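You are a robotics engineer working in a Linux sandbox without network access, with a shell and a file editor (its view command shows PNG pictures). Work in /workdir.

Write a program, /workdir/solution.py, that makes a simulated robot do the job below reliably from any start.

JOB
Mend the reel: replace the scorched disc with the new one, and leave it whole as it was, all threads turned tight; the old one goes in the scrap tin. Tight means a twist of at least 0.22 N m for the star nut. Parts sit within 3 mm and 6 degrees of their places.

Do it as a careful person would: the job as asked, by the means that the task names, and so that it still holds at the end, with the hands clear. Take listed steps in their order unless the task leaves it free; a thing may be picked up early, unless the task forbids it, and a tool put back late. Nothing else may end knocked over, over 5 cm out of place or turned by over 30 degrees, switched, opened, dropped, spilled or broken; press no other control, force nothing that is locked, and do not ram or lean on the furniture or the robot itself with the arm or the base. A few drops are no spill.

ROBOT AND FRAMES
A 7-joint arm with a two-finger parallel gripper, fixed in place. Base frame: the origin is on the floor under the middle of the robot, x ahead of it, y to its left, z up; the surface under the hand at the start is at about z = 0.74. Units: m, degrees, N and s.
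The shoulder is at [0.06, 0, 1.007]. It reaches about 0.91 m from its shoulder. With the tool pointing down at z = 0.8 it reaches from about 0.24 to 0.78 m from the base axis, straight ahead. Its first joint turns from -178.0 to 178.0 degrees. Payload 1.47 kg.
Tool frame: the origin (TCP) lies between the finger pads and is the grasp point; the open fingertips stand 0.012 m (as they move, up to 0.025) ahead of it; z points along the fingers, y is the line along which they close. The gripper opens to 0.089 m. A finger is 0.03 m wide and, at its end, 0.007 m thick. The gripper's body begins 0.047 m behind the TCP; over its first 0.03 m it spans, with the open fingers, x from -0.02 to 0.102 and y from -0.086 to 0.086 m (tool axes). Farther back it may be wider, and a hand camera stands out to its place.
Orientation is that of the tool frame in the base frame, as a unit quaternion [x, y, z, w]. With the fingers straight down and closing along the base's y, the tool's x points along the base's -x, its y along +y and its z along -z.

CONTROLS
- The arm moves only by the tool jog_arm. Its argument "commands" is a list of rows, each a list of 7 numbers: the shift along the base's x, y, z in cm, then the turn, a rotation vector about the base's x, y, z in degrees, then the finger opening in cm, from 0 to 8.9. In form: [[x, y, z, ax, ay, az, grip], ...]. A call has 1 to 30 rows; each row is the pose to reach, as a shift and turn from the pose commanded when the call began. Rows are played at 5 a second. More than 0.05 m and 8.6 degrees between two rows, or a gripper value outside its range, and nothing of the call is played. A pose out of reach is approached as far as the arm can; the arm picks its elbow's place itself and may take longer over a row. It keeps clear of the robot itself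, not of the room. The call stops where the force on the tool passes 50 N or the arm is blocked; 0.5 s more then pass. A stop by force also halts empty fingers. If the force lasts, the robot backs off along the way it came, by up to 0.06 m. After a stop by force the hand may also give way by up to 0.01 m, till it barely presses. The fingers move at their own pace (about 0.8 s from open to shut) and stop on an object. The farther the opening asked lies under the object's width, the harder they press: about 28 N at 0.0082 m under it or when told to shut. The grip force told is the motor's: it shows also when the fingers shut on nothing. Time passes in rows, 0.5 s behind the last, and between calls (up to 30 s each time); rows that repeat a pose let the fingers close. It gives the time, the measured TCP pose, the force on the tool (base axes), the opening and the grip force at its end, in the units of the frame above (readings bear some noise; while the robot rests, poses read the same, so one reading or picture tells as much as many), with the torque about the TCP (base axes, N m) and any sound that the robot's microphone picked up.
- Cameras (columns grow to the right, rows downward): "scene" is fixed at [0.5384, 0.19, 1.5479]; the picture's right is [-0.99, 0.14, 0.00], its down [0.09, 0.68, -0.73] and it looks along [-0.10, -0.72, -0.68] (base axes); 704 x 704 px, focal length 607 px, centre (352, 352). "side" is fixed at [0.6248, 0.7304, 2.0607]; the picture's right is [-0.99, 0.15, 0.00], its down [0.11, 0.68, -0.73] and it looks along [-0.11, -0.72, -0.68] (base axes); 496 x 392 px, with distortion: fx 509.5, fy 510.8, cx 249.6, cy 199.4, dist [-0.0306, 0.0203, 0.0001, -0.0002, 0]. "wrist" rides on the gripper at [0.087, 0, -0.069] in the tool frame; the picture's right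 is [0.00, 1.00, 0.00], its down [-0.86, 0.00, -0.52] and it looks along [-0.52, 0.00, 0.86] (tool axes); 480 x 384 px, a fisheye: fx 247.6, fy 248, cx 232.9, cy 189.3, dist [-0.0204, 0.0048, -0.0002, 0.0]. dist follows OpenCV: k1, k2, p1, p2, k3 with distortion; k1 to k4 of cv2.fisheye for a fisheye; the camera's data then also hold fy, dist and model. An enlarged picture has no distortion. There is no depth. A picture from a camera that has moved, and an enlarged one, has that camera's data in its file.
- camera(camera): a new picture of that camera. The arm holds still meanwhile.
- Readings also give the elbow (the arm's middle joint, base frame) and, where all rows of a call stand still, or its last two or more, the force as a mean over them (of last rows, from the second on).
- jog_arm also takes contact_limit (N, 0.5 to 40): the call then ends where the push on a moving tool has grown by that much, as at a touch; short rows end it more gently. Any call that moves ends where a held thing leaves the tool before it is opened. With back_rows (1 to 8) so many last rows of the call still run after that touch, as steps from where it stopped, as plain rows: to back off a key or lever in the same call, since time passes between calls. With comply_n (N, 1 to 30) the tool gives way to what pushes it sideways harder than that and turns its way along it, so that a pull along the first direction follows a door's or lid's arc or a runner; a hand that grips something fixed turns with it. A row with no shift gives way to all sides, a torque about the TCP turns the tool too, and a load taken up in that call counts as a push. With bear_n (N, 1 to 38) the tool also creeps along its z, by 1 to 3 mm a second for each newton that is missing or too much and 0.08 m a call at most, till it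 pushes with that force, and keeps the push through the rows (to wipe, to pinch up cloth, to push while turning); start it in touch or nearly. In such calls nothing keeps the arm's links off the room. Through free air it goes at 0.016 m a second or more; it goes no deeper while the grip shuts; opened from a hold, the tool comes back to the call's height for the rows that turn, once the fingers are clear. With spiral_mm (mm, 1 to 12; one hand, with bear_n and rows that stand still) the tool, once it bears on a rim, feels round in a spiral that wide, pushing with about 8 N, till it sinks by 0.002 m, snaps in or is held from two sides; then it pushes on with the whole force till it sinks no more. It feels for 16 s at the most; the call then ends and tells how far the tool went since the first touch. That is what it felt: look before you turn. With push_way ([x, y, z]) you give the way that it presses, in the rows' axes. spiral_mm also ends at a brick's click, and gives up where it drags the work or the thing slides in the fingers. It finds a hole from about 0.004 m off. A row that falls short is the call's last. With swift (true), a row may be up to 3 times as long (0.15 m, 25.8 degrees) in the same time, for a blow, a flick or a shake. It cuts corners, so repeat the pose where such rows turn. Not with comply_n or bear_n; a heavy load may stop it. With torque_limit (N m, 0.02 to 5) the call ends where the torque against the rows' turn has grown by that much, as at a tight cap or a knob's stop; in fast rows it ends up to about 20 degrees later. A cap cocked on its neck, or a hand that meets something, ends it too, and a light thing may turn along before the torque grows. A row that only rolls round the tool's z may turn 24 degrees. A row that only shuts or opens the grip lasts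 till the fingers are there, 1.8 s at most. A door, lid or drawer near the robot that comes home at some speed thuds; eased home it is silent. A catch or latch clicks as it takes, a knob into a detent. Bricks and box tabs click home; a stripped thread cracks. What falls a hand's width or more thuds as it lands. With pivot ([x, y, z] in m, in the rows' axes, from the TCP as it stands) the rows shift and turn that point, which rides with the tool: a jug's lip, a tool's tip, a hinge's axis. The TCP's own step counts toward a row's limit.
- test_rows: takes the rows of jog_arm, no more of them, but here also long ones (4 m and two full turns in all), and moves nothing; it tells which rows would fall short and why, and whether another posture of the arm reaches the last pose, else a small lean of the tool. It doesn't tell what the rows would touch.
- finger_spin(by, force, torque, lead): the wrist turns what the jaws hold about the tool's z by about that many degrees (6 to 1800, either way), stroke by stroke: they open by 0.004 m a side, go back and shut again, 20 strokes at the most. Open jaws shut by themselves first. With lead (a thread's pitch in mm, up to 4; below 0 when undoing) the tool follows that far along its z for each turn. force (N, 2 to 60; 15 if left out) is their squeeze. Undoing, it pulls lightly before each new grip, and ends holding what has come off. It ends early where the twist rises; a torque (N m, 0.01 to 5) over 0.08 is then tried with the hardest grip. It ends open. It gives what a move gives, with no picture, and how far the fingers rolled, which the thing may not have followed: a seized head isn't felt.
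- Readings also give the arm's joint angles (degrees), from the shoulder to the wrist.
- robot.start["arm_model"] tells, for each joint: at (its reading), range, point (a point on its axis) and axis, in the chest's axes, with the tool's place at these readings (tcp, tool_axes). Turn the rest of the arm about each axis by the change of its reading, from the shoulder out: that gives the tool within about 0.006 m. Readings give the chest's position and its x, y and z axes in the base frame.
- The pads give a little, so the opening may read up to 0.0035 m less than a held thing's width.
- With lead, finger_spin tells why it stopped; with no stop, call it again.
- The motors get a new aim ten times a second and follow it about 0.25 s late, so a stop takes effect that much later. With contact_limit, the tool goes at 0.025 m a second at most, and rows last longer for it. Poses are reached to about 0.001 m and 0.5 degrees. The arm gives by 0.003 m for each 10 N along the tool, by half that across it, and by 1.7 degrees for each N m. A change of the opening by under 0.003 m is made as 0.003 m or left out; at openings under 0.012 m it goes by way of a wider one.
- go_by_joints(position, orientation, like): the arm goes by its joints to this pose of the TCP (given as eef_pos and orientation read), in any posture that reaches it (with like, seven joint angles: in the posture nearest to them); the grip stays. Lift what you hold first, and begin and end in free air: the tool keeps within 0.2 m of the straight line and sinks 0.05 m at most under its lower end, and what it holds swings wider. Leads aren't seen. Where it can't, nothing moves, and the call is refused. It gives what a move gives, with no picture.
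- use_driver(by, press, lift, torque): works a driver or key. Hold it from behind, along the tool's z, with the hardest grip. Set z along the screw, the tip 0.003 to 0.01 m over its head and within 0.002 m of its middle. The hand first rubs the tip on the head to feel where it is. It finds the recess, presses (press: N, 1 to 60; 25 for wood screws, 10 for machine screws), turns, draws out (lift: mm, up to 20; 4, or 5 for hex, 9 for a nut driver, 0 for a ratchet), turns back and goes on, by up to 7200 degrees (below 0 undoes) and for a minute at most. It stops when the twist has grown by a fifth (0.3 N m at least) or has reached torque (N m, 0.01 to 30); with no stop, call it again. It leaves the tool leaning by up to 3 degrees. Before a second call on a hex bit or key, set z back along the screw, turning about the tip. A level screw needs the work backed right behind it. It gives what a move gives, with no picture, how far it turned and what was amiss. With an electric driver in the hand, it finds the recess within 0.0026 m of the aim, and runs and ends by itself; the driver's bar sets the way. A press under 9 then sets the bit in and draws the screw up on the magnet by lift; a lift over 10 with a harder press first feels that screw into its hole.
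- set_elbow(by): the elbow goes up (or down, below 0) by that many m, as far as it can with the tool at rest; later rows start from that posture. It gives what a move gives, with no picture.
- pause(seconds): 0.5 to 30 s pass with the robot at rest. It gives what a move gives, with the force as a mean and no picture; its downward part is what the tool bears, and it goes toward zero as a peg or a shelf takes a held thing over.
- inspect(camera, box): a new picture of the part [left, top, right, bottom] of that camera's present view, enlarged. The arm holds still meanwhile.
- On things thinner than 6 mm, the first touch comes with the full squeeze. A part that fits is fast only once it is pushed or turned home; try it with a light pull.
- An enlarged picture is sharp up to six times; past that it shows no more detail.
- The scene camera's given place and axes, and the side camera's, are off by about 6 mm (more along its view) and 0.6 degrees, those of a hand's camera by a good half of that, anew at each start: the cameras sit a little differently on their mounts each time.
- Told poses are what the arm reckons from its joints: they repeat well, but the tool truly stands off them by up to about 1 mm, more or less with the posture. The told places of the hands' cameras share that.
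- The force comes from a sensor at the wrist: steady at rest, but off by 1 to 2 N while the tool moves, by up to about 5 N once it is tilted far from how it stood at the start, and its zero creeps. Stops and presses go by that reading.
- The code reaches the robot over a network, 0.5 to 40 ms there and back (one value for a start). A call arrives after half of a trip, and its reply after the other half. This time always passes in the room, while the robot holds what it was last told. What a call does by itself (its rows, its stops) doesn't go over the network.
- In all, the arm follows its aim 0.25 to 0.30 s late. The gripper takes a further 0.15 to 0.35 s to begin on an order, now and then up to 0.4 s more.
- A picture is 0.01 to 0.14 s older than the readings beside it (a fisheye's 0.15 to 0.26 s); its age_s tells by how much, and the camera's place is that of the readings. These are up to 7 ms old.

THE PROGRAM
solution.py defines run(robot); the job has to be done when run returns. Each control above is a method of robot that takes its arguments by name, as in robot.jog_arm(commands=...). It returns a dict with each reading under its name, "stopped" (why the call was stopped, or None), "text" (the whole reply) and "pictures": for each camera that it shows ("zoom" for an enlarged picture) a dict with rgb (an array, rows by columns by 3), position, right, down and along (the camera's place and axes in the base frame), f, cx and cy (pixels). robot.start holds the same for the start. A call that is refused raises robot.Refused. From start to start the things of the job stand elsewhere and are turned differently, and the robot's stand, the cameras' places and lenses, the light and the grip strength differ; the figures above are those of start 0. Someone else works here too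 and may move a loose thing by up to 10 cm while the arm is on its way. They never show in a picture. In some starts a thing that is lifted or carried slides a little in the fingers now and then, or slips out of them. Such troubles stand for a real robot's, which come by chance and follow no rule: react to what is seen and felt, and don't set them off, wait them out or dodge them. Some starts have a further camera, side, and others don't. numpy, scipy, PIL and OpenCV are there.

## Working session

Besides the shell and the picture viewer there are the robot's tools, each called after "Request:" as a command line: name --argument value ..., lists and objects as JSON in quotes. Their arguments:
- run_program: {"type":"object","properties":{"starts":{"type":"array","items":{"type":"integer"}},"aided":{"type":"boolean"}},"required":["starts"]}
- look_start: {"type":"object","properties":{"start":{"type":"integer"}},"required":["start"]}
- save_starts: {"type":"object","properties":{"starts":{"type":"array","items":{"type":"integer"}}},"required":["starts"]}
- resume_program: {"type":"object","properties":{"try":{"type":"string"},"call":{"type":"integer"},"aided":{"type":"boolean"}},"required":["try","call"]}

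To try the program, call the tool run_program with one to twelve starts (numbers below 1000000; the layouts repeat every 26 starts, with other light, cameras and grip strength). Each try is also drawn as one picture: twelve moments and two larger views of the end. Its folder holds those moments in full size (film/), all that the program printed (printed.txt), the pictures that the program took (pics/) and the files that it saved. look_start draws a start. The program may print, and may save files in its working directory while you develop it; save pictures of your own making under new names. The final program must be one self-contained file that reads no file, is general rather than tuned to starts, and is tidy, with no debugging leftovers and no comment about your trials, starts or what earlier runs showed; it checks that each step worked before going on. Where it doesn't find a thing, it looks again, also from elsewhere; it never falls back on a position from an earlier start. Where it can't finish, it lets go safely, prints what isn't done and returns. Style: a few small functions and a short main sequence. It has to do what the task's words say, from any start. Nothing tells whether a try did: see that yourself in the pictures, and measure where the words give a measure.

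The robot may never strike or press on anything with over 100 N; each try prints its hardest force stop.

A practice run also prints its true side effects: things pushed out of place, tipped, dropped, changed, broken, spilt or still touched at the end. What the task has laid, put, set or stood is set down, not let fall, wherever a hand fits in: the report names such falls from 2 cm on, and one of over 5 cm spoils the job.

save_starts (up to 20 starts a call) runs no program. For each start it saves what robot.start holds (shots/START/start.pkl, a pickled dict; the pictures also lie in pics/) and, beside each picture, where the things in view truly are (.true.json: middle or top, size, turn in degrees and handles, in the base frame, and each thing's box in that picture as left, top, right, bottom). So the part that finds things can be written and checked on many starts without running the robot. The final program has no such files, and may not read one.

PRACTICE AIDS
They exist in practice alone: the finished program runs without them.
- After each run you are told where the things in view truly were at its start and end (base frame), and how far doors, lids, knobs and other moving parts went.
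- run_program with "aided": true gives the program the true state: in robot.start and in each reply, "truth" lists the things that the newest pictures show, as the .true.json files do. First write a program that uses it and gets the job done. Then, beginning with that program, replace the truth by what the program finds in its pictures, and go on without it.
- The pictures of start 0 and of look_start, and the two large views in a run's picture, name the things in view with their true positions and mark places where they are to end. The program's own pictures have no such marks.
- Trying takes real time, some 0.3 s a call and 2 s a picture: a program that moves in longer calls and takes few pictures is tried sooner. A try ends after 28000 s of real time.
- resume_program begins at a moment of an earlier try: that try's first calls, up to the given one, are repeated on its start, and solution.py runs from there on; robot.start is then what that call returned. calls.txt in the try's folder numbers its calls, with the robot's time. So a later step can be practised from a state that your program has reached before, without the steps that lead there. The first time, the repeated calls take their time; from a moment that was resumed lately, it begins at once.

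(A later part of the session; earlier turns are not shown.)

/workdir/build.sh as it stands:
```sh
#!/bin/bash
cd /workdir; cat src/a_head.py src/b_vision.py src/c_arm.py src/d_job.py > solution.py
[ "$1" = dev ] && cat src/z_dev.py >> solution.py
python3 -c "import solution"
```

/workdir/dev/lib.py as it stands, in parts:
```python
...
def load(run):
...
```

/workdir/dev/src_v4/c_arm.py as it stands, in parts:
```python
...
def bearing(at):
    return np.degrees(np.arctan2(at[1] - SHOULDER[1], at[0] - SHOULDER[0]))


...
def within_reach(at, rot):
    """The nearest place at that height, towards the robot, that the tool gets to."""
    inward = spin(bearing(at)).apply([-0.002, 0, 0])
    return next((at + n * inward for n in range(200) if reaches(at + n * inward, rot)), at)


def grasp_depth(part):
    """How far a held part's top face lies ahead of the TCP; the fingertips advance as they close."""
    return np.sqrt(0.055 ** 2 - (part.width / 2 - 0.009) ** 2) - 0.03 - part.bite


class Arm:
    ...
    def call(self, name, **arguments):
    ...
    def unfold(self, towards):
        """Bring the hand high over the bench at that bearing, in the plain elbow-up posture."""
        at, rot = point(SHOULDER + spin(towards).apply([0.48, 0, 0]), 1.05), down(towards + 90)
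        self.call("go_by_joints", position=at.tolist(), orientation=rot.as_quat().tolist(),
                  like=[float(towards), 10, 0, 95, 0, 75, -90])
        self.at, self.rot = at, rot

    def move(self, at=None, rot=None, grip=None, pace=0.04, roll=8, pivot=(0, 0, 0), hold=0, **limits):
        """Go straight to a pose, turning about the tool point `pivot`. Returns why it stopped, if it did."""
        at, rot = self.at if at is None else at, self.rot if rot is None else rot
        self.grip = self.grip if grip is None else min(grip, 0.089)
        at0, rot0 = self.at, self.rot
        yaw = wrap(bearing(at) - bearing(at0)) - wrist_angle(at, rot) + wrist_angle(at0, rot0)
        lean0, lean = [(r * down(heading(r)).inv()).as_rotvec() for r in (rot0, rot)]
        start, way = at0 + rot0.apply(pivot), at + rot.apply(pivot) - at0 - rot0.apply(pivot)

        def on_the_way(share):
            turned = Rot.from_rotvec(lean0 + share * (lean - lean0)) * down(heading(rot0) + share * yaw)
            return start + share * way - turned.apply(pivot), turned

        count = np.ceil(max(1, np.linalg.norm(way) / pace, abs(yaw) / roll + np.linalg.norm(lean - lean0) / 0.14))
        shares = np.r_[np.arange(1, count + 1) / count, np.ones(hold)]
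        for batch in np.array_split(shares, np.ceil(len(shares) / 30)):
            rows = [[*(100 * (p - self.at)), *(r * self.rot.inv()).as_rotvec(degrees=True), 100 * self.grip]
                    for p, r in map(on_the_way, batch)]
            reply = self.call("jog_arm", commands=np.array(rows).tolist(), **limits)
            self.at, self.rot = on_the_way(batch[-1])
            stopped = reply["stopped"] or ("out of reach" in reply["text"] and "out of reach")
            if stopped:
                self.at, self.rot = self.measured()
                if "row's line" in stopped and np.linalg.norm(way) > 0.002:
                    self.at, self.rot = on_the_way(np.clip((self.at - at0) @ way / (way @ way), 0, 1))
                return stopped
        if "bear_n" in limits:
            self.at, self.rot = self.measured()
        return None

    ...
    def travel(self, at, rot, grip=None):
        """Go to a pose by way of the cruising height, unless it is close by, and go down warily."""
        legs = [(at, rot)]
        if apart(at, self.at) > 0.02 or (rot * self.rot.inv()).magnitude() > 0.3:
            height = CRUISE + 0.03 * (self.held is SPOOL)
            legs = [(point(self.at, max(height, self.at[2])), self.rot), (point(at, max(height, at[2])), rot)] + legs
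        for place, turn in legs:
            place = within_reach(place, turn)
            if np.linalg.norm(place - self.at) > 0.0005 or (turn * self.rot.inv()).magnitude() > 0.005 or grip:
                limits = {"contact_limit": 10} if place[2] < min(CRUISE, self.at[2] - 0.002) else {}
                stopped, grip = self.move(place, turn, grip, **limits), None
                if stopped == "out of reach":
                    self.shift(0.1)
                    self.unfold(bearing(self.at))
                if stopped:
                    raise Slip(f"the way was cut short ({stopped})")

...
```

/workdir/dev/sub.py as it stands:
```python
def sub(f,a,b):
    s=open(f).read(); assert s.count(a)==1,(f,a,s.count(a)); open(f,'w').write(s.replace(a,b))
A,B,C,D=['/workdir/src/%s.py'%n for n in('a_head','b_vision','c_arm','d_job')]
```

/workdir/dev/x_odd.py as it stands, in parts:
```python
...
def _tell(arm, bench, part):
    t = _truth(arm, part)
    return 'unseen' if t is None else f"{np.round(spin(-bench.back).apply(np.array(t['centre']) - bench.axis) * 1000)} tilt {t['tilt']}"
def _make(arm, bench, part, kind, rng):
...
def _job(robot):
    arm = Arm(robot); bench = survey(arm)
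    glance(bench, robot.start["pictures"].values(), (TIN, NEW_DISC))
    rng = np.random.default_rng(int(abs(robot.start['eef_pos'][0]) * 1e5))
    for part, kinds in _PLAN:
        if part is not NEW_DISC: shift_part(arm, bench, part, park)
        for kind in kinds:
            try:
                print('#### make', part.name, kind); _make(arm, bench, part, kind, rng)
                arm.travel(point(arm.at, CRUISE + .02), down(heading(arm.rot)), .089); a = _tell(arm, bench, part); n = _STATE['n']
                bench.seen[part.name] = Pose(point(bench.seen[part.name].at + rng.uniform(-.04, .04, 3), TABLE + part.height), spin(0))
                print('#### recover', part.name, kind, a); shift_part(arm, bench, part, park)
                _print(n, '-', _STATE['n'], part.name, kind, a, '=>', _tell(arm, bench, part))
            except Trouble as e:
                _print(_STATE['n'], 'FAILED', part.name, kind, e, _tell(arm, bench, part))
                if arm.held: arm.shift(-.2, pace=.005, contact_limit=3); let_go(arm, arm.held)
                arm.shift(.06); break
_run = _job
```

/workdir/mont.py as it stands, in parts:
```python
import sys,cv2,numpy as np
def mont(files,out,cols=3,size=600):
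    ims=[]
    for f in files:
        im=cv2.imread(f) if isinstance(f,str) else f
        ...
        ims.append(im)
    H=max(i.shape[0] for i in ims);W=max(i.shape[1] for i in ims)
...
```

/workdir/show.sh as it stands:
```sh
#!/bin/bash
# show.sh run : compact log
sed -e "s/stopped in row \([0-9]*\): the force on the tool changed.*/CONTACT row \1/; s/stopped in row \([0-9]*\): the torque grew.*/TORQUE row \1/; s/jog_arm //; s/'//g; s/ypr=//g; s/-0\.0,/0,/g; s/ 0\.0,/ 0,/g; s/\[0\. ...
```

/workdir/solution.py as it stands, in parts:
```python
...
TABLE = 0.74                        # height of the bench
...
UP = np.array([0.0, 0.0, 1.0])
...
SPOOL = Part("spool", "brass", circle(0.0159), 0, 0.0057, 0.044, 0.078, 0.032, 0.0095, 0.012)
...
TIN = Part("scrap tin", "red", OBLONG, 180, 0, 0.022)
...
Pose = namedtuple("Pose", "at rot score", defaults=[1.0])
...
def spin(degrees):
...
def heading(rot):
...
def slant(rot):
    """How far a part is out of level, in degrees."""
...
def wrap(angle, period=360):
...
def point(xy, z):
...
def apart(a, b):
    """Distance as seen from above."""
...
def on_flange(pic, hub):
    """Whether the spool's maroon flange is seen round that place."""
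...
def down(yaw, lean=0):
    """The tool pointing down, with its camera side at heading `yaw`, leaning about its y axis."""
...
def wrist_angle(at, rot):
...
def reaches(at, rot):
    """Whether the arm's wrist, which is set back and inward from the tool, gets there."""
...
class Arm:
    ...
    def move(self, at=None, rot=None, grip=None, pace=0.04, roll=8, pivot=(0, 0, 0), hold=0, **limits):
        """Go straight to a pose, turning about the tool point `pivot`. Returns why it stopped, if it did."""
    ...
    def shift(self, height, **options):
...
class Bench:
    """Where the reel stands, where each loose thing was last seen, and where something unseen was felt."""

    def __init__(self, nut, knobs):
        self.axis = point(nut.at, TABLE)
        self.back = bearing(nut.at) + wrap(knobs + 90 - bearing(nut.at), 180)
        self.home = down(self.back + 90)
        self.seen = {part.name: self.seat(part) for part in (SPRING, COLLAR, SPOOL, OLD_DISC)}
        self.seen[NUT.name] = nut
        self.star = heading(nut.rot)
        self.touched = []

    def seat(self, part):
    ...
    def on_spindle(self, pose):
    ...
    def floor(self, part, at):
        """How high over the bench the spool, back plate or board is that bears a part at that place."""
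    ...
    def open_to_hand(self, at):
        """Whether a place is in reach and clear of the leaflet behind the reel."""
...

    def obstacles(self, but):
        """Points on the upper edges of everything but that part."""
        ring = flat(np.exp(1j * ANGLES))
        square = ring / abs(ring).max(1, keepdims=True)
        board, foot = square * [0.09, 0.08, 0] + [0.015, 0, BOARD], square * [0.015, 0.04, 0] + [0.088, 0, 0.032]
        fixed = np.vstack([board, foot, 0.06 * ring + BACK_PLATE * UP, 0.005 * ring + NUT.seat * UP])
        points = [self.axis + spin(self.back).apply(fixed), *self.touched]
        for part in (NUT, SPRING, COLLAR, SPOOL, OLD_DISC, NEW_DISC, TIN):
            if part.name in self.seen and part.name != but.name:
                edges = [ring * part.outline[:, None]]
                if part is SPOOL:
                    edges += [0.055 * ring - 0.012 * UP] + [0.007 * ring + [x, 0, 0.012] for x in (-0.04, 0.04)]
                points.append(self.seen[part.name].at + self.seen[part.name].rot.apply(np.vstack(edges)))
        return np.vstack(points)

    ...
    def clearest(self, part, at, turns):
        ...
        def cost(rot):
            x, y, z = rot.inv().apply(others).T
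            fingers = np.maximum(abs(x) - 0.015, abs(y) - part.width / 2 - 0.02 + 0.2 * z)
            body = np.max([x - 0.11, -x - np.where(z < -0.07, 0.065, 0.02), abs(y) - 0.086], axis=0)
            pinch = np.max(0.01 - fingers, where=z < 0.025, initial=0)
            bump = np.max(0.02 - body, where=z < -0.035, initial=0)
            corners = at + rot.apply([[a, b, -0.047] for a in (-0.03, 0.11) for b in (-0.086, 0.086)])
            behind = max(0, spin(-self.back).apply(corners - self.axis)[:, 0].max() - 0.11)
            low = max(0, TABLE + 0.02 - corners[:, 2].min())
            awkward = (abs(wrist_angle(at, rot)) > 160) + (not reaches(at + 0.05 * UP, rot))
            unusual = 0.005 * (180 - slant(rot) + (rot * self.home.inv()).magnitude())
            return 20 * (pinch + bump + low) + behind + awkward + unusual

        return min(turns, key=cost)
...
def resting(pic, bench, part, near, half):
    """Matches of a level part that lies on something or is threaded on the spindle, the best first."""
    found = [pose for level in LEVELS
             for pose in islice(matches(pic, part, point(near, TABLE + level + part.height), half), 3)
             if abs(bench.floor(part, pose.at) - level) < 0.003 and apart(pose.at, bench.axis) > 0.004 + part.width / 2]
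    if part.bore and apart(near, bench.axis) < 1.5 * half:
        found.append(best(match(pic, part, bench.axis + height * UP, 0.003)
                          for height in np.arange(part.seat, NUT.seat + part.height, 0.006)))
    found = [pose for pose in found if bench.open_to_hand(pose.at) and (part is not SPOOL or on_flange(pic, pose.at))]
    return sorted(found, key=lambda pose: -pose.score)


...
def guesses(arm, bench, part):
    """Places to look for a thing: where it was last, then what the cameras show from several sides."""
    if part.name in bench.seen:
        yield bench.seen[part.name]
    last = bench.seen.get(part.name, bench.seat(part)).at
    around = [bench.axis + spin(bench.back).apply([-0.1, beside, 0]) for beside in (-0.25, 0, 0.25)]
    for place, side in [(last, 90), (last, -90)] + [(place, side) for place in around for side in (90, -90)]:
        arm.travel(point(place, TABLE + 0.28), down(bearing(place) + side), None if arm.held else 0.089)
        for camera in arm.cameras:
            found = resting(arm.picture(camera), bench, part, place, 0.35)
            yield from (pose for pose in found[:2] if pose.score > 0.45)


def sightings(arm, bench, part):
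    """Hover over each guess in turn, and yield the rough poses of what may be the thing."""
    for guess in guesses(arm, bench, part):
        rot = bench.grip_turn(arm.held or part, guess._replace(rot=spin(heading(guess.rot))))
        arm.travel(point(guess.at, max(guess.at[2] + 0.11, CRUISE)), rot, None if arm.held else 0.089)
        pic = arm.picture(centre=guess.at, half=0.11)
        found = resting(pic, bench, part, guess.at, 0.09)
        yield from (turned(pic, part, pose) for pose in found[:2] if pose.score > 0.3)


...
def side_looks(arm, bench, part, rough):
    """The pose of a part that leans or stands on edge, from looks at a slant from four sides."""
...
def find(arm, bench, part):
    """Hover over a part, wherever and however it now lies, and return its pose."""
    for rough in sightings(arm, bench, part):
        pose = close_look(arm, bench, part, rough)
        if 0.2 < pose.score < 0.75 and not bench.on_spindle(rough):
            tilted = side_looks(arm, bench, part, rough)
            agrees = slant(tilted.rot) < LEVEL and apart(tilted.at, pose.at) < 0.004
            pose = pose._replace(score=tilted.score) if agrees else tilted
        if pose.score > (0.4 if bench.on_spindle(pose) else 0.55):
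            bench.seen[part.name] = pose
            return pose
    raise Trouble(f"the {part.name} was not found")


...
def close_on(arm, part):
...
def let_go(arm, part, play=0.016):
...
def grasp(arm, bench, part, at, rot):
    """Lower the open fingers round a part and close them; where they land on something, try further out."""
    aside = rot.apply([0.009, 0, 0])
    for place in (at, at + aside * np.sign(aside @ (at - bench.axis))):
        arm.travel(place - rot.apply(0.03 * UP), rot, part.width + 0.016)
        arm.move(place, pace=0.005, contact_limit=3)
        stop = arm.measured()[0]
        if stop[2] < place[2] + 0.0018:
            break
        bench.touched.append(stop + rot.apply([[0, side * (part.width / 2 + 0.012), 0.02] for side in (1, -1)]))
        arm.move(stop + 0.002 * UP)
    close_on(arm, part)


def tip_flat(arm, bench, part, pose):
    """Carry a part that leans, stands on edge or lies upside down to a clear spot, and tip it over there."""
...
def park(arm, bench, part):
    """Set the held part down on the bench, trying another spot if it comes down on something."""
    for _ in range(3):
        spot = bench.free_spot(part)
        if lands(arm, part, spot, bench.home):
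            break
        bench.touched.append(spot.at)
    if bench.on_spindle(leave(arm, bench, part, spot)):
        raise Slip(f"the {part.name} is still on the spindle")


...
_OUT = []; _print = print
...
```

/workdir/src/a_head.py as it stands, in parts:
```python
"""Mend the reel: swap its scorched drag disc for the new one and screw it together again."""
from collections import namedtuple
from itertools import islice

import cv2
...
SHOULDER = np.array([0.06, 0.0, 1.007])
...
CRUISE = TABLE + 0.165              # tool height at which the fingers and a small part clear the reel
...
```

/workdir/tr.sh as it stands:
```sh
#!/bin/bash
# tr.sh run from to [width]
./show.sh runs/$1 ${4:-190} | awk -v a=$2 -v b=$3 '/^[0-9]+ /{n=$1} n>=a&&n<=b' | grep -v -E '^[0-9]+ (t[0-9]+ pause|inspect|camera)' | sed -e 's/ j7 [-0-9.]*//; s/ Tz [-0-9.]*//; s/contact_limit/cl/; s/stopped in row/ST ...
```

```bash
cd /workdir; python3 - <<'EOF'
exec(open('/workdir/dev/sub.py').read())
sub(D, '''    """Where the reel stands, where each loose thing was last seen, and where something unseen was felt."""
''', '''    """Where the reel stands, where each loose thing was last seen or felt, and which grips have just missed."""
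''')
sub(D, '''        self.touched = []
''', '''        self.felt, self.missed = [], []
''')
sub(D, '''    def obstacles(self, but):
''', '''    def weigh(self, part, pose):
        """A match with its score lowered where the reel or another part could be taken for this one."""
        others = [seen.at for name, seen in self.seen.items() if name not in (part.name, TIN.name)]
        trust = 0.7 if apart(np.array(others), pose.at).min() < 0.015 else 0.82 if self.floor(part, pose.at) else 1
        return pose if self.on_spindle(pose) else pose._replace(score=trust * pose.score)

    def obstacles(self, but):
''')
sub(D, "*self.touched]", "*self.felt]")
sub(D, '''            awkward = (abs(wrist_angle(at, rot)) > 160) + (not reaches(at + 0.05 * UP, rot))
            unusual = 0.005 * (180 - slant(rot) + (rot * self.home.inv()).magnitude())
            return 20 * (pinch + bump + low) + behind + awkward + unusual
''', '''            awkward = 0.03 * max(0, abs(wrist_angle(at, rot)) - 152) + (not reaches(at + 0.05 * UP, rot))
            unusual = 0.005 * (180 - slant(rot) + (rot * self.home.inv()).magnitude())
            tried = 0.2 * sum(abs(wrap(heading(rot) - yaw, 180)) < 15 for yaw in self.missed)
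            return 20 * (pinch + bump + low) + behind + awkward + unusual + tried
''')
sub(D, '''    found = [pose for pose in found if bench.open_to_hand(pose.at) and (part is not SPOOL or on_flange(pic, pose.at))]
    return sorted(found, key=lambda pose: -pose.score)
''', '''    found = [pose for pose in found if bench.open_to_hand(pose.at) and (part is not SPOOL or on_flange(pic, pose.at))]
    return sorted((bench.weigh(part, pose) for pose in found), key=lambda pose: -pose.score)
''')
sub(D, "yield from (pose for pose in found[:2] if pose.score > 0.45)", "yield from (pose for pose in found[:2] if pose.score > 0.38)")
sub(D, "for pose in found[:2] if pose.score > 0.3)", "for pose in found[:2] if pose.score > 0.24)")
sub(D, '''        if 0.2 < pose.score < 0.75 and not bench.on_spindle(rough):
            tilted = side_looks(arm, bench, part, rough)
''', '''        if 0.2 < pose.score < 0.75 and not bench.on_spindle(rough):
            tilted = bench.weigh(part, side_looks(arm, bench, part, rough))
''')
sub(D, "        if pose.score > (0.4 if bench.on_spindle(pose) else 0.55):", "        if pose.score > (0.4 if bench.on_spindle(pose) else 0.45):")
sub(D, '''        bench.touched.append(stop + rot.apply([[0, side * (part.width / 2 + 0.012), 0.02] for side in (1, -1)]))
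        arm.move(stop + 0.002 * UP)
    close_on(arm, part)
''', '''        arm.move(stop + 0.002 * UP)
    bench.missed.append(heading(rot))
    close_on(arm, part)
    bench.missed.clear()
''')
sub(D, "        bench.touched.append(spot.at)", "        bench.felt.append(spot.at)")
EOF
grep -n "touched" src/*.py; ./build.sh; awk 'length>120{print FILENAME": "FNR": "length}' solution.py; cat dev/lib.py
```

```text
import sys,time,glob,pickle,json,re; sys.path.insert(0,'/workdir')
exec(''.join(open(f'/workdir/src/{f}.py').read() for f in('a_head','b_vision','c_arm','d_job')))
from mont import mont
np.set_printoptions(precision=2,suppress=True,linewidth=200)
P={'star nut':NUT,'spring pack':SPRING,'thrust collar':COLLAR,'reel spool':SPOOL,'scorched disc':OLD_DISC,'new disc':NEW_DISC}
def load(run):
    L=pickle.load(open(glob.glob(f'/workdir/runs/{run}*/log.pkl')[0],'rb'))
    for e in L:
        e['pic']['rgb']=cv2.imdecode(e['pic']['rgb'],1)
        if e['q'] is not None: e['pic']['tool']=Rot.from_quat(e['q'])
        else:
            y=e['pic']['right']; a=e['pic']['along']; d=e['pic']['down']
            M=Rot.align_vectors([y,d,a],[[0,1,0],[-.857,0,-.515],[-.515,0,.857]])[0]; e['pic']['tool']=M; e['p']=e['pic']['position']-M.apply([.087,0,-.069])
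    return {e['n']:e for e in L}

def mount_of(run):
    d=glob.glob(f'/workdir/runs/{run}*')[0]
    t=open(d+'/trace.txt').read() if glob.glob(d+'/trace.txt') else open(d+'/printed.txt').read()
    m=re.findall(r'> fit_mount.*-> \(\[([^\]]*)\]',t)
    return np.array(m[-1].split(),float)
def true_top(e,name):
    for t in e['truth'] or []:
        if t['name']==name:
            c=t.get('centre',t.get('top')); z=t['foot_top_z'][1]-(0.012 if name=='reel spool' else 0)
            return np.array([c[0],c[1],z]),t
    return None,None
def sheet(items,cols=3,size=520,out='/workdir/pics/m.png'):
    ims=[]
    for run,n in items:
        if run not in _C: _C[run]=load(run)
        im=np.ascontiguousarray(_C[run][n]['pic']['rgb'][...,::-1]); cv2.putText(im,f'{run[4:]} {n}',(3,14),0,0.5,(0,255,0),1); ims.append(im)
    mont(ims,out,cols,size)
_C={}
```

```bash
cd /workdir; python3 - <<'EOF'
s=open('dev/x_odd.py').read()
s=s.replace('''    for part, kinds in _PLAN:''','''    global print
    def print(*a, **k): _OUT.append(' '.join(str(x) for x in a))
    res = []
    for part, kinds in _PLAN:''')
s=s.replace('''            try:
                print('#### make', part.name, kind); _make(arm, bench, part, kind, rng)
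''','''            try:
                try:
                    print('#### make', part.name, kind); _make(arm, bench, part, kind, rng)
                except Slip as e:
                    res.append('(setup)')
                    if arm.held: arm.move(rot=down(heading(arm.rot))); arm.shift(-.2, pace=.005, contact_limit=3); let_go(arm, arm.held)
                    arm.shift(.06); bench.seen[part.name] = Pose(point(arm.at, TABLE + part.height), spin(0))
''')
s=s.replace('''                _print(n, '-', _STATE['n'], part.name, kind, a, '=>', _tell(arm, bench, part))
''','''                k = sum('trying again' in l for l in _OUT[max(i for i, l in enumerate(_OUT) if l.startswith('#### recover')):])
                res.append(f"{part.name.split()[-1]}-{kind}{a.split()[-1]}:{n}+{_STATE['n'] - n}/{k}")
''')
s=s.replace('''_run = _job''','''    _print(' '.join(res))
_run = _job''')
s=s.replace("_print(_STATE['n'], 'FAILED', part.name, kind, e, _tell(arm, bench, part))","_print(n, _STATE['n'], 'FAILED', part.name, kind, e, _tell(arm, bench, part))")
open('dev/x_odd.py','w').write(s)
EOF
./build.sh dev; cat dev/x_odd.py >> solution.py; python3 -c "import solution"
```

```text
(no output)
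```

Request:
run_program --starts '[38,40,47,41,44,46]' --aided true

```text
start 38: the program ran to its end; ended at 2509 s after 1577 calls; force stops 0; side effects: none; picture: runs/031_start38/film.png
truly, at the start (base frame, m): new disc middle [0.524, -0.092, 0.745], turned -114.0 degrees; reel spool middle [0.66, 0.0, 0.802], turned -90.0 degrees; thrust collar middle [0.66, 0.0, 0.823], turned -90.0 degrees; spring pack middle [0.66, 0.0, 0.834], turned -90.0 degrees; star nut middle [0.66, 0.0, 0.849], turned -90.0 degrees; scrap top [0.648, -0.244, 0.744], turned -95.0 degrees
truly, at the end (base frame, m): brass ratchet middle [0.66, 0.0, 0.776], turned -90.0 degrees; new disc middle [0.511, -0.082, 0.745], turned -11.0 degrees; reel spool middle [0.449, 0.139, 0.768], turned -90.0 degrees; thrust collar middle [0.579, 0.15, 0.745], turned -54.0 degrees; spring pack middle [0.659, 0.15, 0.747], turned -69.0 degrees; star nut middle [0.508, 0.022, 0.748], turned -89.0 degrees; scorched disc middle [0.462, -0.212, 0.762], turned 143.0 degrees; scrap top [0.648, -0.244, 0.744], turned -95.0 degrees; scrap tin middle [0.648, -0.244, 0.751], turned -95.0 degrees; leaflet middle [0.948, -0.094, 0.873], turned -101.0 degrees
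1255 1349 FAILED scorched disc edge the way was cut short (out of reach) [-200. -208.   22.] tilt 90
nut-flip180:165+104/2 nut-edge90:309+160/1 nut-flange0:532+66/0 nut-lean32:623+81/1 (setup) pack-edge0:749+26/0 pack-flange0:799+47/0 pack-edge90:867+64/1 collar-edge90:978+62/1 collar-lean56:1064+69/1 collar-flange0:1157+48/0 spool-lean4:1255+47/0 (setup) disc-edge0:1371+28/0 disc-lean51:1423+68/1 disc-ratchet22:1515+62/1
joints -175..86 -115..86 -47..156 23..147 -56..169 23..165 -175..157

start 40: the program ran to its end; ended at 2816 s after 1696 calls; force stops 0; side effects: none; picture: runs/031_start40/film.png
truly, at the start (base frame, m): new disc middle [0.734, 0.102, 0.745], turned -82.0 degrees; reel spool middle [0.71, 0.25, 0.802], turned -90.0 degrees; thrust collar middle [0.71, 0.25, 0.823], turned -90.0 degrees; spring pack middle [0.71, 0.25, 0.834], turned -90.0 degrees; star nut middle [0.71, 0.25, 0.849], turned -90.0 degrees; scrap top [0.545, 0.121, 0.744], turned 119.0 degrees; scrap tin middle [0.545, 0.121, 0.751], turned 119.0 degrees
truly, at the end (base frame, m): brass ratchet middle [0.71, 0.25, 0.776], turned -82.0 degrees; new disc middle [0.705, 0.1, 0.745], turned 124.0 degrees; reel spool middle [0.688, -0.022, 0.768], turned -90.0 degrees; thrust collar middle [0.499, 0.325, 0.745], turned 54.0 degrees; spring pack middle [0.577, 0.356, 0.747], turned -50.0 degrees; star nut middle [0.56, 0.257, 0.748], turned 151.0 degrees; scorched disc middle [0.471, 0.224, 0.745], turned 71.0 degrees; scrap top [0.545, 0.121, 0.744], turned 119.0 degrees; scrap tin middle [0.545, 0.121, 0.751], turned 119.0 degrees; leaflet middle [0.948, 0.15, 0.873], turned -93.0 degrees
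nut-flip180:136+100/1 nut-edge90:259+65/1 nut-flange0:348+51/0 nut-lean35:423+67/1 pack-edge90:537+64/1 pack-flange0:625+64/1 pack-edge90:710+64/1 collar-edge90:821+64/1 collar-lean57:909+68/1 collar-flange0:1001+47/0 spool-lean4:1098+47/0 (setup) disc-edge0:1190+28/0 disc-lean52:1242+66/1 disc-ratchet23:1332+66/1 disc-edge90:1420+64/1 disc-lean42:1508+99/2 disc-ratchet23:1631+65/1
joints 3..122 -51..96 -80..27 18..130 -64..55 28..97 -170..175

start 47: the program ran to its end; ended at 2979 s after 1832 calls; force stops 0; side effects: none; picture: runs/031_start47/film.png
truly, at the start (base frame, m): new disc middle [0.636, -0.056, 0.745], turned 125.0 degrees; reel spool middle [0.66, 0.25, 0.802], turned -90.0 degrees; thrust collar middle [0.66, 0.25, 0.823], turned -90.0 degrees; spring pack middle [0.66, 0.25, 0.834], turned -90.0 degrees; star nut middle [0.66, 0.25, 0.849], turned -90.0 degrees; scrap top [0.73, 0.064, 0.744], turned -94.0 degrees
truly, at the end (base frame, m): brass ratchet middle [0.661, 0.25, 0.776], turned -96.0 degrees; new disc middle [0.439, 0.256, 0.745], turned 127.0 degrees; reel spool middle [0.483, 0.114, 0.768], turned 91.0 degrees; thrust collar middle [0.604, 0.099, 0.745], turned -123.0 degrees; spring pack middle [0.52, 0.228, 0.747], turned -67.0 degrees; star nut middle [0.522, 0.319, 0.748], turned -156.0 degrees; scorched disc middle [0.576, 0.398, 0.745], turned -102.0 degrees; scrap top [0.73, 0.064, 0.744], turned -94.0 degrees; scrap tin middle [0.73, 0.064, 0.751], turned -94.0 degrees
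nut-flip180:173+70/1 nut-edge90:267+67/1 nut-flange0:377+65/0 nut-lean33:468+115/1 pack-edge90:633+66/1 pack-flange0:723+81/2 pack-edge90:827+61/1 collar-edgeunseen:942+111/2 collar-leanunseen:1081+71/1 (setup) collar-flangeunseen:1184+31/0 spool-lean6:1265+48/0 (setup) disc-edge0:1358+28/0 disc-lean46:1410+69/1 disc-ratchet24:1503+64/1 disc-edge90:1589+64/1 disc-lean35:1677+67/1 disc-ratchet24:1768+64/1
joints -170..81 -84..85 -47..170 20..150 -56..95 15..126 -175..175

start 41: the program ran to its end; ended at 2916 s after 1830 calls; force stops 0; side effects: none; picture: runs/031_start41/film.png
truly, at the start (base frame, m): new disc middle [0.663, 0.065, 0.745], turned 124.0 degrees; reel spool middle [0.66, 0.2, 0.802], turned -90.0 degrees; thrust collar middle [0.66, 0.2, 0.823], turned -90.0 degrees; spring pack middle [0.66, 0.2, 0.834], turned -90.0 degrees; star nut middle [0.66, 0.2, 0.849], turned -90.0 degrees; scrap top [0.722, -0.066, 0.744], turned -55.0 degrees
truly, at the end (base frame, m): 
nut-flip180:136+55/1 nut-edge90:215+98/1 nut-flange0:337+49/0 nut-lean58:410+118/2 pack-edge90:575+64/1 pack-flange0:663+48/0 (setup) pack-edge0:730+28/0 collar-edge90:843+80/1 collar-lean122:985+84/1 collar-flange180:1131+48/0 spool-lean7:1229+47/0 disc-edge90:1323+62/1 disc-lean148:1409+64/1 disc-ratchet157:1497+63/1 (setup) disc-edgeunseen:1573+24/0 disc-leanunseen:1623+102/2 disc-ratchetunseen:1751+79/1
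joints -175..75 -85..101 -30..154 18..151 -73..84 12..132 -175..167

start 44: the program ran to its end; ended at 2876 s after 1807 calls; force stops 0; side effects: none; picture: runs/031_start44/film.png
truly, at the start (base frame, m): new disc middle [0.65, -0.012, 0.745], turned 84.0 degrees; reel spool middle [0.66, 0.2, 0.802], turned -90.0 degrees; thrust collar middle [0.66, 0.2, 0.823], turned -90.0 degrees; spring pack middle [0.66, 0.2, 0.834], turned -90.0 degrees; star nut middle [0.66, 0.2, 0.849], turned -90.0 degrees; scrap top [0.715, -0.143, 0.744], turned -63.0 degrees
truly, at the end (base frame, m): brass ratchet middle [0.661, 0.2, 0.776], turned -88.0 degrees; new disc middle [0.663, 0.04, 0.745], turned 80.0 degrees; reel spool middle [0.523, 0.037, 0.768], turned -89.0 degrees; thrust collar middle [0.596, 0.349, 0.745], turned -52.0 degrees; spring pack middle [0.658, 0.297, 0.752], turned 79.0 degrees; star nut middle [0.51, 0.198, 0.748], turned -29.0 degrees; scorched disc middle [0.517, 0.306, 0.745], turned 131.0 degrees; scrap top [0.715, -0.143, 0.744], turned -63.0 degrees; scrap tin middle [0.715, -0.143, 0.751], turned -63.0 degrees; leaflet middle [0.94, 0.27, 0.873], turned -74.0 degrees
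673 956 FAILED spring pack edge the spring pack could not be put in place [ 0. 98. 12.] tilt 90
(setup) nut-flip0:141+91/2 (setup) nut-edge180:265+66/0 (setup) nut-flange0:408+46/0 nut-lean59:516+110/2 collar-edge90:1005+62/1 (setup) collar-lean0:1086+26/0 collar-flange0:1136+47/0 spool-lean4:1233+58/1 disc-edge90:1338+64/1 disc-lean53:1426+78/2 (setup) disc-ratchet0:1525+28/0 (setup) disc-edge0:1573+26/0 disc-lean50:1623+81/2 disc-ratchet24:1728+79/2
joints -151..78 -114..50 -55..159 23..141 -61..101 20..111 -176..175

start 46: the program ran to its end; ended at 1088 s after 659 calls; force stops 0; side effects: rl spring is still touched; picture: runs/031_start46/film.png
truly, at the start (base frame, m): new disc middle [0.691, -0.047, 0.745], turned 66.0 degrees; reel spool middle [0.66, 0.1, 0.802], turned -90.0 degrees; thrust collar middle [0.66, 0.1, 0.823], turned -90.0 degrees; spring pack middle [0.66, 0.1, 0.834], turned -90.0 degrees; star nut middle [0.66, 0.1, 0.849], turned -90.0 degrees; scrap top [0.525, -0.072, 0.744], turned 156.0 degrees
truly, at the end (base frame, m): new disc middle [0.691, -0.047, 0.745], turned 66.0 degrees; reel spool middle [0.66, 0.1, 0.802], turned -90.0 degrees; thrust collar middle [0.66, 0.1, 0.823], turned -90.0 degrees; spring pack middle [0.658, 0.247, 0.851], turned -90.0 degrees; star nut middle [0.51, 0.099, 0.748], turned -29.0 degrees; scrap top [0.525, -0.072, 0.744], turned 156.0 degrees; leaflet middle [0.937, 0.046, 0.873], turned -91.0 degrees; scrap tin middle [0.525, -0.072, 0.751], turned 156.0 degrees
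Traceback (most recent call last):
  File "solution.py", line 1035, in run
    _run(_Proxy(robot))
    ~~~~^^^^^^^^^^^^^^^
  File "solution.py", line 1098, in _job
    print('#### make', part.name, kind); _make(arm, bench, part, kind, rng)
                                         ~~~~~^^^^^^^^^^^^^^^^^^^^^^^^^^^^^
  File "solution.py", line 1068, in _make
    arm.travel(spot.at + 0.05 * UP, down(yaw)); arm.swing(down(yaw, 69), mid); arm.shift(-0.06, pace=0.005, contact_limit=2)
    ~~~~~~~~~~^^^^^^^^^^^^^^^^^^^^^^^^^^^^^^^^
  File "solution.py", line 428, in travel
    self.unfold(bearing(self.at))
    ~~~~~~~~~~~^^^^^^^^^^^^^^^^^^
  File "solution.py", line 373, in unfold
    self.call("go_by_joints", position=at.tolist(), orientation=rot.as_quat().tolist(),
    ~~~~~~~~~^^^^^^^^^^^^^^^^^^^^^^^^^^^^^^^^^^^^^^^^^^^^^^^^^^^^^^^^^^^^^^^^^^^^^^^^^^
  File "solution.py", line 361, in call
    reply = getattr(self.robot, name)(**arguments)
  File "solution.py", line 1014, in f
    r = getattr(s.robot, name)(**k); _STATE['n'] += 1
Refused: it found no way there; nothing moved

joints 2..175 -85..58 -122..15 53..156 -93..48 20..109 -149..169
```

```bash
cd /workdir; python3 - <<'EOF'
import pickle,glob,numpy as np
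def dev(t): 
    p=t['p']; b=np.degrees(np.arctan2(p[1],p[0]-.06)); return (t['j'][0]-b)
for r in sorted(glob.glob('runs/02[34]_*')):
    tr=pickle.load(open(r+'/tr.pkl','rb')); d=np.array([dev(t) for t in tr]); print(r[5:], int(d.min()), int(d.max()), end=' | ')
print()
for r,step in (('runs/024_start44',14),('runs/031_start46',24)):
    tr=pickle.load(open(r+'/tr.pkl','rb')); print(r)
    for t in tr[::step]+tr[-2:]: print(t['n'], 'r%.2f z%.2f'%(np.hypot(t['p'][0]-.06,t['p'][1]),t['p'][2]), int(dev(t)), np.round(t['j']).astype(int).tolist(), end=' ; ')
    print()
EOF
```

```text
023_start26 -27 30 | 023_start27 -26 29 | 023_start28 -69 19 | 023_start29 -27 23 | 023_start30 -14 42 | 023_start31 -31 73 | 023_start32 -21 33 | 023_start33 -31 77 | 023_start34 -75 30 | 023_start35 -103 25 | 023_start36 -33 25 | 023_start37 -7 28 | 024_start38 -138 70 | 024_start39 -27 50 | 024_start40 -24 73 | 024_start41 -63 26 | 024_start42 -29 27 | 024_start43 -30 17 | 024_start44 -156 73 | 024_start45 -28 72 | 024_start46 -22 32 | 024_start47 -50 82 | 024_start48 -48 51 | 024_start49 -7 31 | 
runs/024_start44
1 r0.40 z1.07 73 [79, -32, -56, 114, -26, 86, -151] ; 23 r0.63 z0.97 -2 [16, 33, 4, 71, -2, 76, -71] ; 39 r0.63 z0.87 -8 [10, 37, 11, 82, -8, 62, -116] ; 53 r0.63 z0.87 21 [39, 40, -29, 81, 21, 64, 108] ; 67 r0.63 z0.87 -10 [8, 38, 15, 81, -10, 63, -114] ; 81 r0.63 z0.87 -11 [7, 38, 16, 81, -11, 63, -114] ; 95 r0.49 z0.80 -14 [10, 20, 14, 123, -8, 38, -63] ; 113 r0.53 z0.91 -15 [17, 15, 17, 107, -5, 58, -56] ; 131 r0.63 z0.90 -22 [-4, 40, 32, 78, -21, 68, -62] ; 147 r0.66 z0.91 -20 [12, 45, 33, 68, -24, 74, -48] ; 165 r0.53 z0.80 -28 [-24, 28, 31, 114, -20, 43, -72] ; 183 r0.54 z0.92 -31 [-17, 19, 35, 106, -12, 59, -68] ; 201 r0.63 z0.87 -31 [-13, 46, 47, 79, -34, 69, -54] ; 217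 r0.55 z0.90 -47 [-10, 30, 56, 102, -28, 63, -36] ; 235 r0.66 z0.90 1 [-13, 41, -2, 68, 2, 70, 154] ; 253 r0.67 z0.90 -24 [-37, 52, 45, 63, -34, 78, -112] ; 270 r0.63 z0.89 -30 [-12, 45, 46, 78, -32, 71, -56] ; 288 r0.55 z0.84 -42 [-5, 34, 49, 106, -32, 55, -34] ; 304 r0.63 z0.93 -29 [-11, 42, 45, 75, -29, 75, -58] ; 323 r0.47 z0.92 -70 [-57, 12, 73, 122, -13, 56, -113] ; 340 r0.53 z0.91 -63 [-58, 44, 80, 106, -46, 71, -106] ; 357 r0.66 z0.91 -30 [1, 54, 56, 66, -43, 80, -40] ; 374 r0.63 z0.86 -36 [-18, 51, 55, 81, -43, 69, -50] ; 392 r0.53 z0.92 -56 [-24, 30, 67, 106, -31, 64, -38] ; 410 r0.49 z0.77 -150 [-127, -26, 150, 123, 22, 35, -141] ; 425 r0.63 z0.87 -138 [-120, -60, 109, 78, 57, 80, 92] ; 439 r0.63 z0.87 -138 [-120, -61, 108, 78, 58, 80, 92] ; 453 r0.63 z0.87 -153 [-135, -43, 142, 80, 27, 66, -135] ; 467 r0.63 z0.87 -150 [-132, -45, 137, 80, 32, 67, -109] ; 481 r0.63 z0.87 -148 [-130, -46, 134, 80, 34, 68, -97] ; 495 r0.63 z0.97 -149 [-132, -42, 131, 69, 31, 81, -87] ; 499 r0.63 z0.91 -148 [-130, -44, 132, 77, 33, 73, -94] ; 501 r0.63 z0.99 -151 [-133, -41, 132, 66, 30, 84, -91] ; 
runs/031_start46
1 r0.42 z1.12 -2 [46, -10, 2, 102, 0, 88, -132] ; 35 r0.61 z0.87 30 [40, 38, -40, 89, 27, 62, 83] ; 59 r0.61 z0.87 31 [41, 38, -41, 89, 28, 63, 104] ; 83 r0.61 z0.87 27 [37, 36, -35, 89, 23, 62, 107] ; 110 r0.46 z0.91 -4 [8, 2, 5, 125, 0, 53, -136] ; 136 r0.42 z0.93 4 [26, -7, -5, 132, -1, 55, 73] ; 163 r0.42 z0.77 28 [49, 18, -10, 138, -64, 47, 145] ; 191 r0.46 z0.91 44 [57, 3, -45, 125, 3, 53, -81] ; 220 r0.42 z0.81 26 [45, 8, -26, 138, 6, 35, 85] ; 249 r0.34 z0.92 22 [34, -24, -22, 148, -11, 55, 154] ; 278 r0.44 z0.92 80 [110, -15, -78, 129, -17, 56, -48] ; 305 r0.42 z0.91 93 [112, -56, -77, 128, -56, 78, -30] ; 335 r0.42 z0.91 90 [110, -48, -78, 130, -50, 72, -18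] ; 365 r0.42 z0.91 69 [88, -12, -68, 132, -14, 53, 81] ; 391 r0.46 z0.80 105 [118, -65, -95, 124, -72, 72, -32] ; 422 r0.57 z0.91 124 [135, -49, -104, 96, -50, 75, 42] ; 452 r0.56 z0.91 128 [130, -37, -115, 98, -36, 69, 114] ; 481 r0.46 z0.81 105 [118, -72, -90, 123, -75, 80, -91] ; 511 r0.68 z0.91 150 [176, -69, -100, 53, -67, 95, -43] ; 539 r0.65 z0.90 140 [158, -68, -98, 69, -66, 91, -74] ; 569 r0.65 z0.78 140 [159, -72, -109, 75, -67, 77, -11] ; 599 r0.64 z0.80 137 [156, -73, -105, 78, -69, 79, -61] ; 627 r0.61 z0.90 131 [141, -62, -100, 83, -61, 85, -50] ; 657 r0.65 z0.87 152 [175, -79, -88, 58, -91, 109, -39] ; 657 r0.65 z0.87 152 [175, -79, -88, 58, -91, 109, -39] ; 658 r0.65 z0.87 152 [175, -78, -88, 58, -91, 110, -38] ; 
```

```bash
cd /workdir; python3 - <<'EOF'
exec(open('/workdir/dev/sub.py').read())
sub(A, "from collections import namedtuple\n", "from collections import namedtuple\nfrom contextlib import suppress\n")
sub(C, '''def grasp_depth(part):''', '''def lookout(towards):
    """A tool pose high over the bench at that bearing."""
    return point(SHOULDER + spin(towards).apply([0.48, 0, 0]), TABLE + 0.31), down(towards + 90)


def grasp_depth(part):''')
sub(C, '''        """Bring the hand high over the bench at that bearing, in the plain elbow-up posture."""
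        at, rot = point(SHOULDER + spin(towards).apply([0.48, 0, 0]), 1.05), down(towards + 90)
''', '''        """Bring the hand to the lookout at that bearing, in the plain elbow-up posture."""
        at, rot = lookout(towards)
''')
sub(C, '''    def move(self, at=None''', '''    def straighten(self):
        """Bring the elbow back over the hand if it has wandered far to the side."""
        towards = bearing(self.at)
        if abs(self.reading["joint angles"][0] - towards) > (125 if self.held else 55):
            self.move(within_reach(point(self.at, max(self.at[2], TABLE + 0.22)), self.rot))
            self.move(*lookout(towards))
            with suppress(self.robot.Refused):
                self.call("set_elbow", by=0.3)
                self.unfold(towards)

    def move(self, at=None''')
sub(C, '''            height = CRUISE + 0.03 * (self.held is SPOOL)
''', '''            self.straighten()
            height = CRUISE + 0.03 * (self.held is SPOOL)
''')
sub(C, '''                if stopped == "out of reach":
                    self.shift(0.1)
                    self.unfold(bearing(self.at))
''', '')
EOF
./tr.sh 031_start44 673 830 170 | grep -v "pause\|inspect" | grep "T \|> side\|> close\|CONTACT\|trying\|###\|cl: 3\|rows: 2, last: .0, 0, 0, 0, 0, 0" | cut -c1-200 | head -60
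```

```text
#### recover spring pack edge [-94. 190.  12.] tilt 90
   > close_look (spring pack,Pose([562.7 387.1 753.5] [0. 0. 0.] s=0.52)) -> Pose([561.5 385.6 753.5] [-0. -0. -0.] s=0.47)
   > side_looks (spring pack,Pose([562.7 387.1 753.5] [0. 0. 0.] s=0.52)) -> Pose([556.9 391.8 753.7] [135.  89.   0.] s=0.75)
701 t1117 {cl: 3, rows: 7, last: [0, 0, -3.0, 0, 0, 0, 4.07]} p [561.7 387.7 773.6] yaw 134.7 F [-0.3, 0.3, 0.6] o 0.0405  
702 t1118 {rows: 2, last: [0, 0, 0, 0, 0, 0, 1.47]} p [561.6 387.7 773.7] yaw 134.7 F [-0.36, 0.02, 0.54] o 0.0253  
      T spring pack [0.658, 0.298, 0.752] yaw 79.0 tilt 90 [0.736, 0.769]
the spring pack left the fingers; trying again
      T spring pack [0.658, 0.297, 0.752] yaw 79.0 tilt 90 [0.735, 0.769]
   > close_look (spring pack,Pose([659.9 299.8 753.5] [0. 0. 0.] s=0.46)) -> Pose([658.7 296.9 753.5] [-0.  0. -0.] s=0.37)
   > side_looks (spring pack,Pose([659.9 299.8 753.5] [0. 0. 0.] s=0.46)) -> Pose([651.4 300.  754.5] [165.  89.  -0.] s=0.59)
740 t1178 {cl: 3, rows: 7, last: [0, 0, -3.0, 0, 0, 0, 4.07]} p [657.9 298.7 786. ] yaw 164.9 F [-0.6, -0.4, 0.9] o 0.0409 CONTACT row 6
743 t1182 {cl: 3, rows: 7, last: [0, 0, -3.0, 0, 0, 0, 4.07]} p [649.1 300.1 785.9] yaw 164.9 F [-0.7, -0.1, 1.4] o 0.0409 CONTACT row 6
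745 t1184 {rows: 2, last: [0, 0, 0, 0, 0, 0, 1.47]} p [649.1 300.1 788. ] yaw 164.9 F [-0.32, 0.09, 0.39] o 0.0148  
the fingers missed the spring pack; trying again
   > close_look (spring pack,Pose([660.2 298.7 753.5] [0. 0. 0.] s=0.47)) -> Pose([660.  304.4 753.5] [-0.  0.  0.] s=0.38)
   > side_looks (spring pack,Pose([660.2 298.7 753.5] [0. 0. 0.] s=0.47)) -> Pose([651.2 300.6 755.1] [165.  89.  -0.] s=0.60)
775 t1236 {cl: 3, rows: 7, last: [0, 0, -3.0, 0, 0, 0, 4.07]} p [657.6 298.7 786. ] yaw 164.8 F [-0.8, 0.1, 1.3] o 0.0409 CONTACT row 7
778 t1240 {cl: 3, rows: 7, last: [0, 0, -3.0, 0, 0, 0, 4.07]} p [649.1 301.2 785.8] yaw 164.8 F [-0.6, 0.1, 1.2] o 0.0409 CONTACT row 7
780 t1242 {rows: 2, last: [0, 0, 0, 0, 0, 0, 1.47]} p [649.2 301.2 788.3] yaw 164.8 F [-0.14, 0.05, 0.32] o 0.0148  
the fingers missed the spring pack; trying again
   > close_look (spring pack,Pose([660.7 299.4 753.5] [0. 0. 0.] s=0.43)) -> Pose([659.1 304.3 753.5] [-0.  0. -0.] s=0.39)
   > side_looks (spring pack,Pose([660.7 299.4 753.5] [0. 0. 0.] s=0.43)) -> Pose([650.5 300.3 755.3] [165.  89.  -0.] s=0.61)
810 t1293 {cl: 3, rows: 7, last: [0, 0, -3.0, 0, 0, 0, 4.07]} p [657.1 298.4 786. ] yaw 164.8 F [-0.6, -0.2, 1.0] o 0.0412 CONTACT row 7
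813 t1296 {cl: 3, rows: 7, last: [0, 0, -3.0, 0, 0, 0, 4.07]} p [648.5 301.1 785.9] yaw 164.8 F [-0.8, -0.1, 1.1] o 0.0412 CONTACT row 7
815 t1299 {rows: 2, last: [0, 0, 0, 0, 0, 0, 1.47]} p [648.3 301.1 788.2] yaw 164.8 F [-0.35, 0.14, 0.43] o 0.0152  
the fingers missed the spring pack; trying again
   > close_look (spring pack,Pose([660.1 298.4 753.5] [0. 0. 0.] s=0.45)) -> Pose([660.2 297.9 753.5] [ 0.  0. -0.] s=0.38)
```

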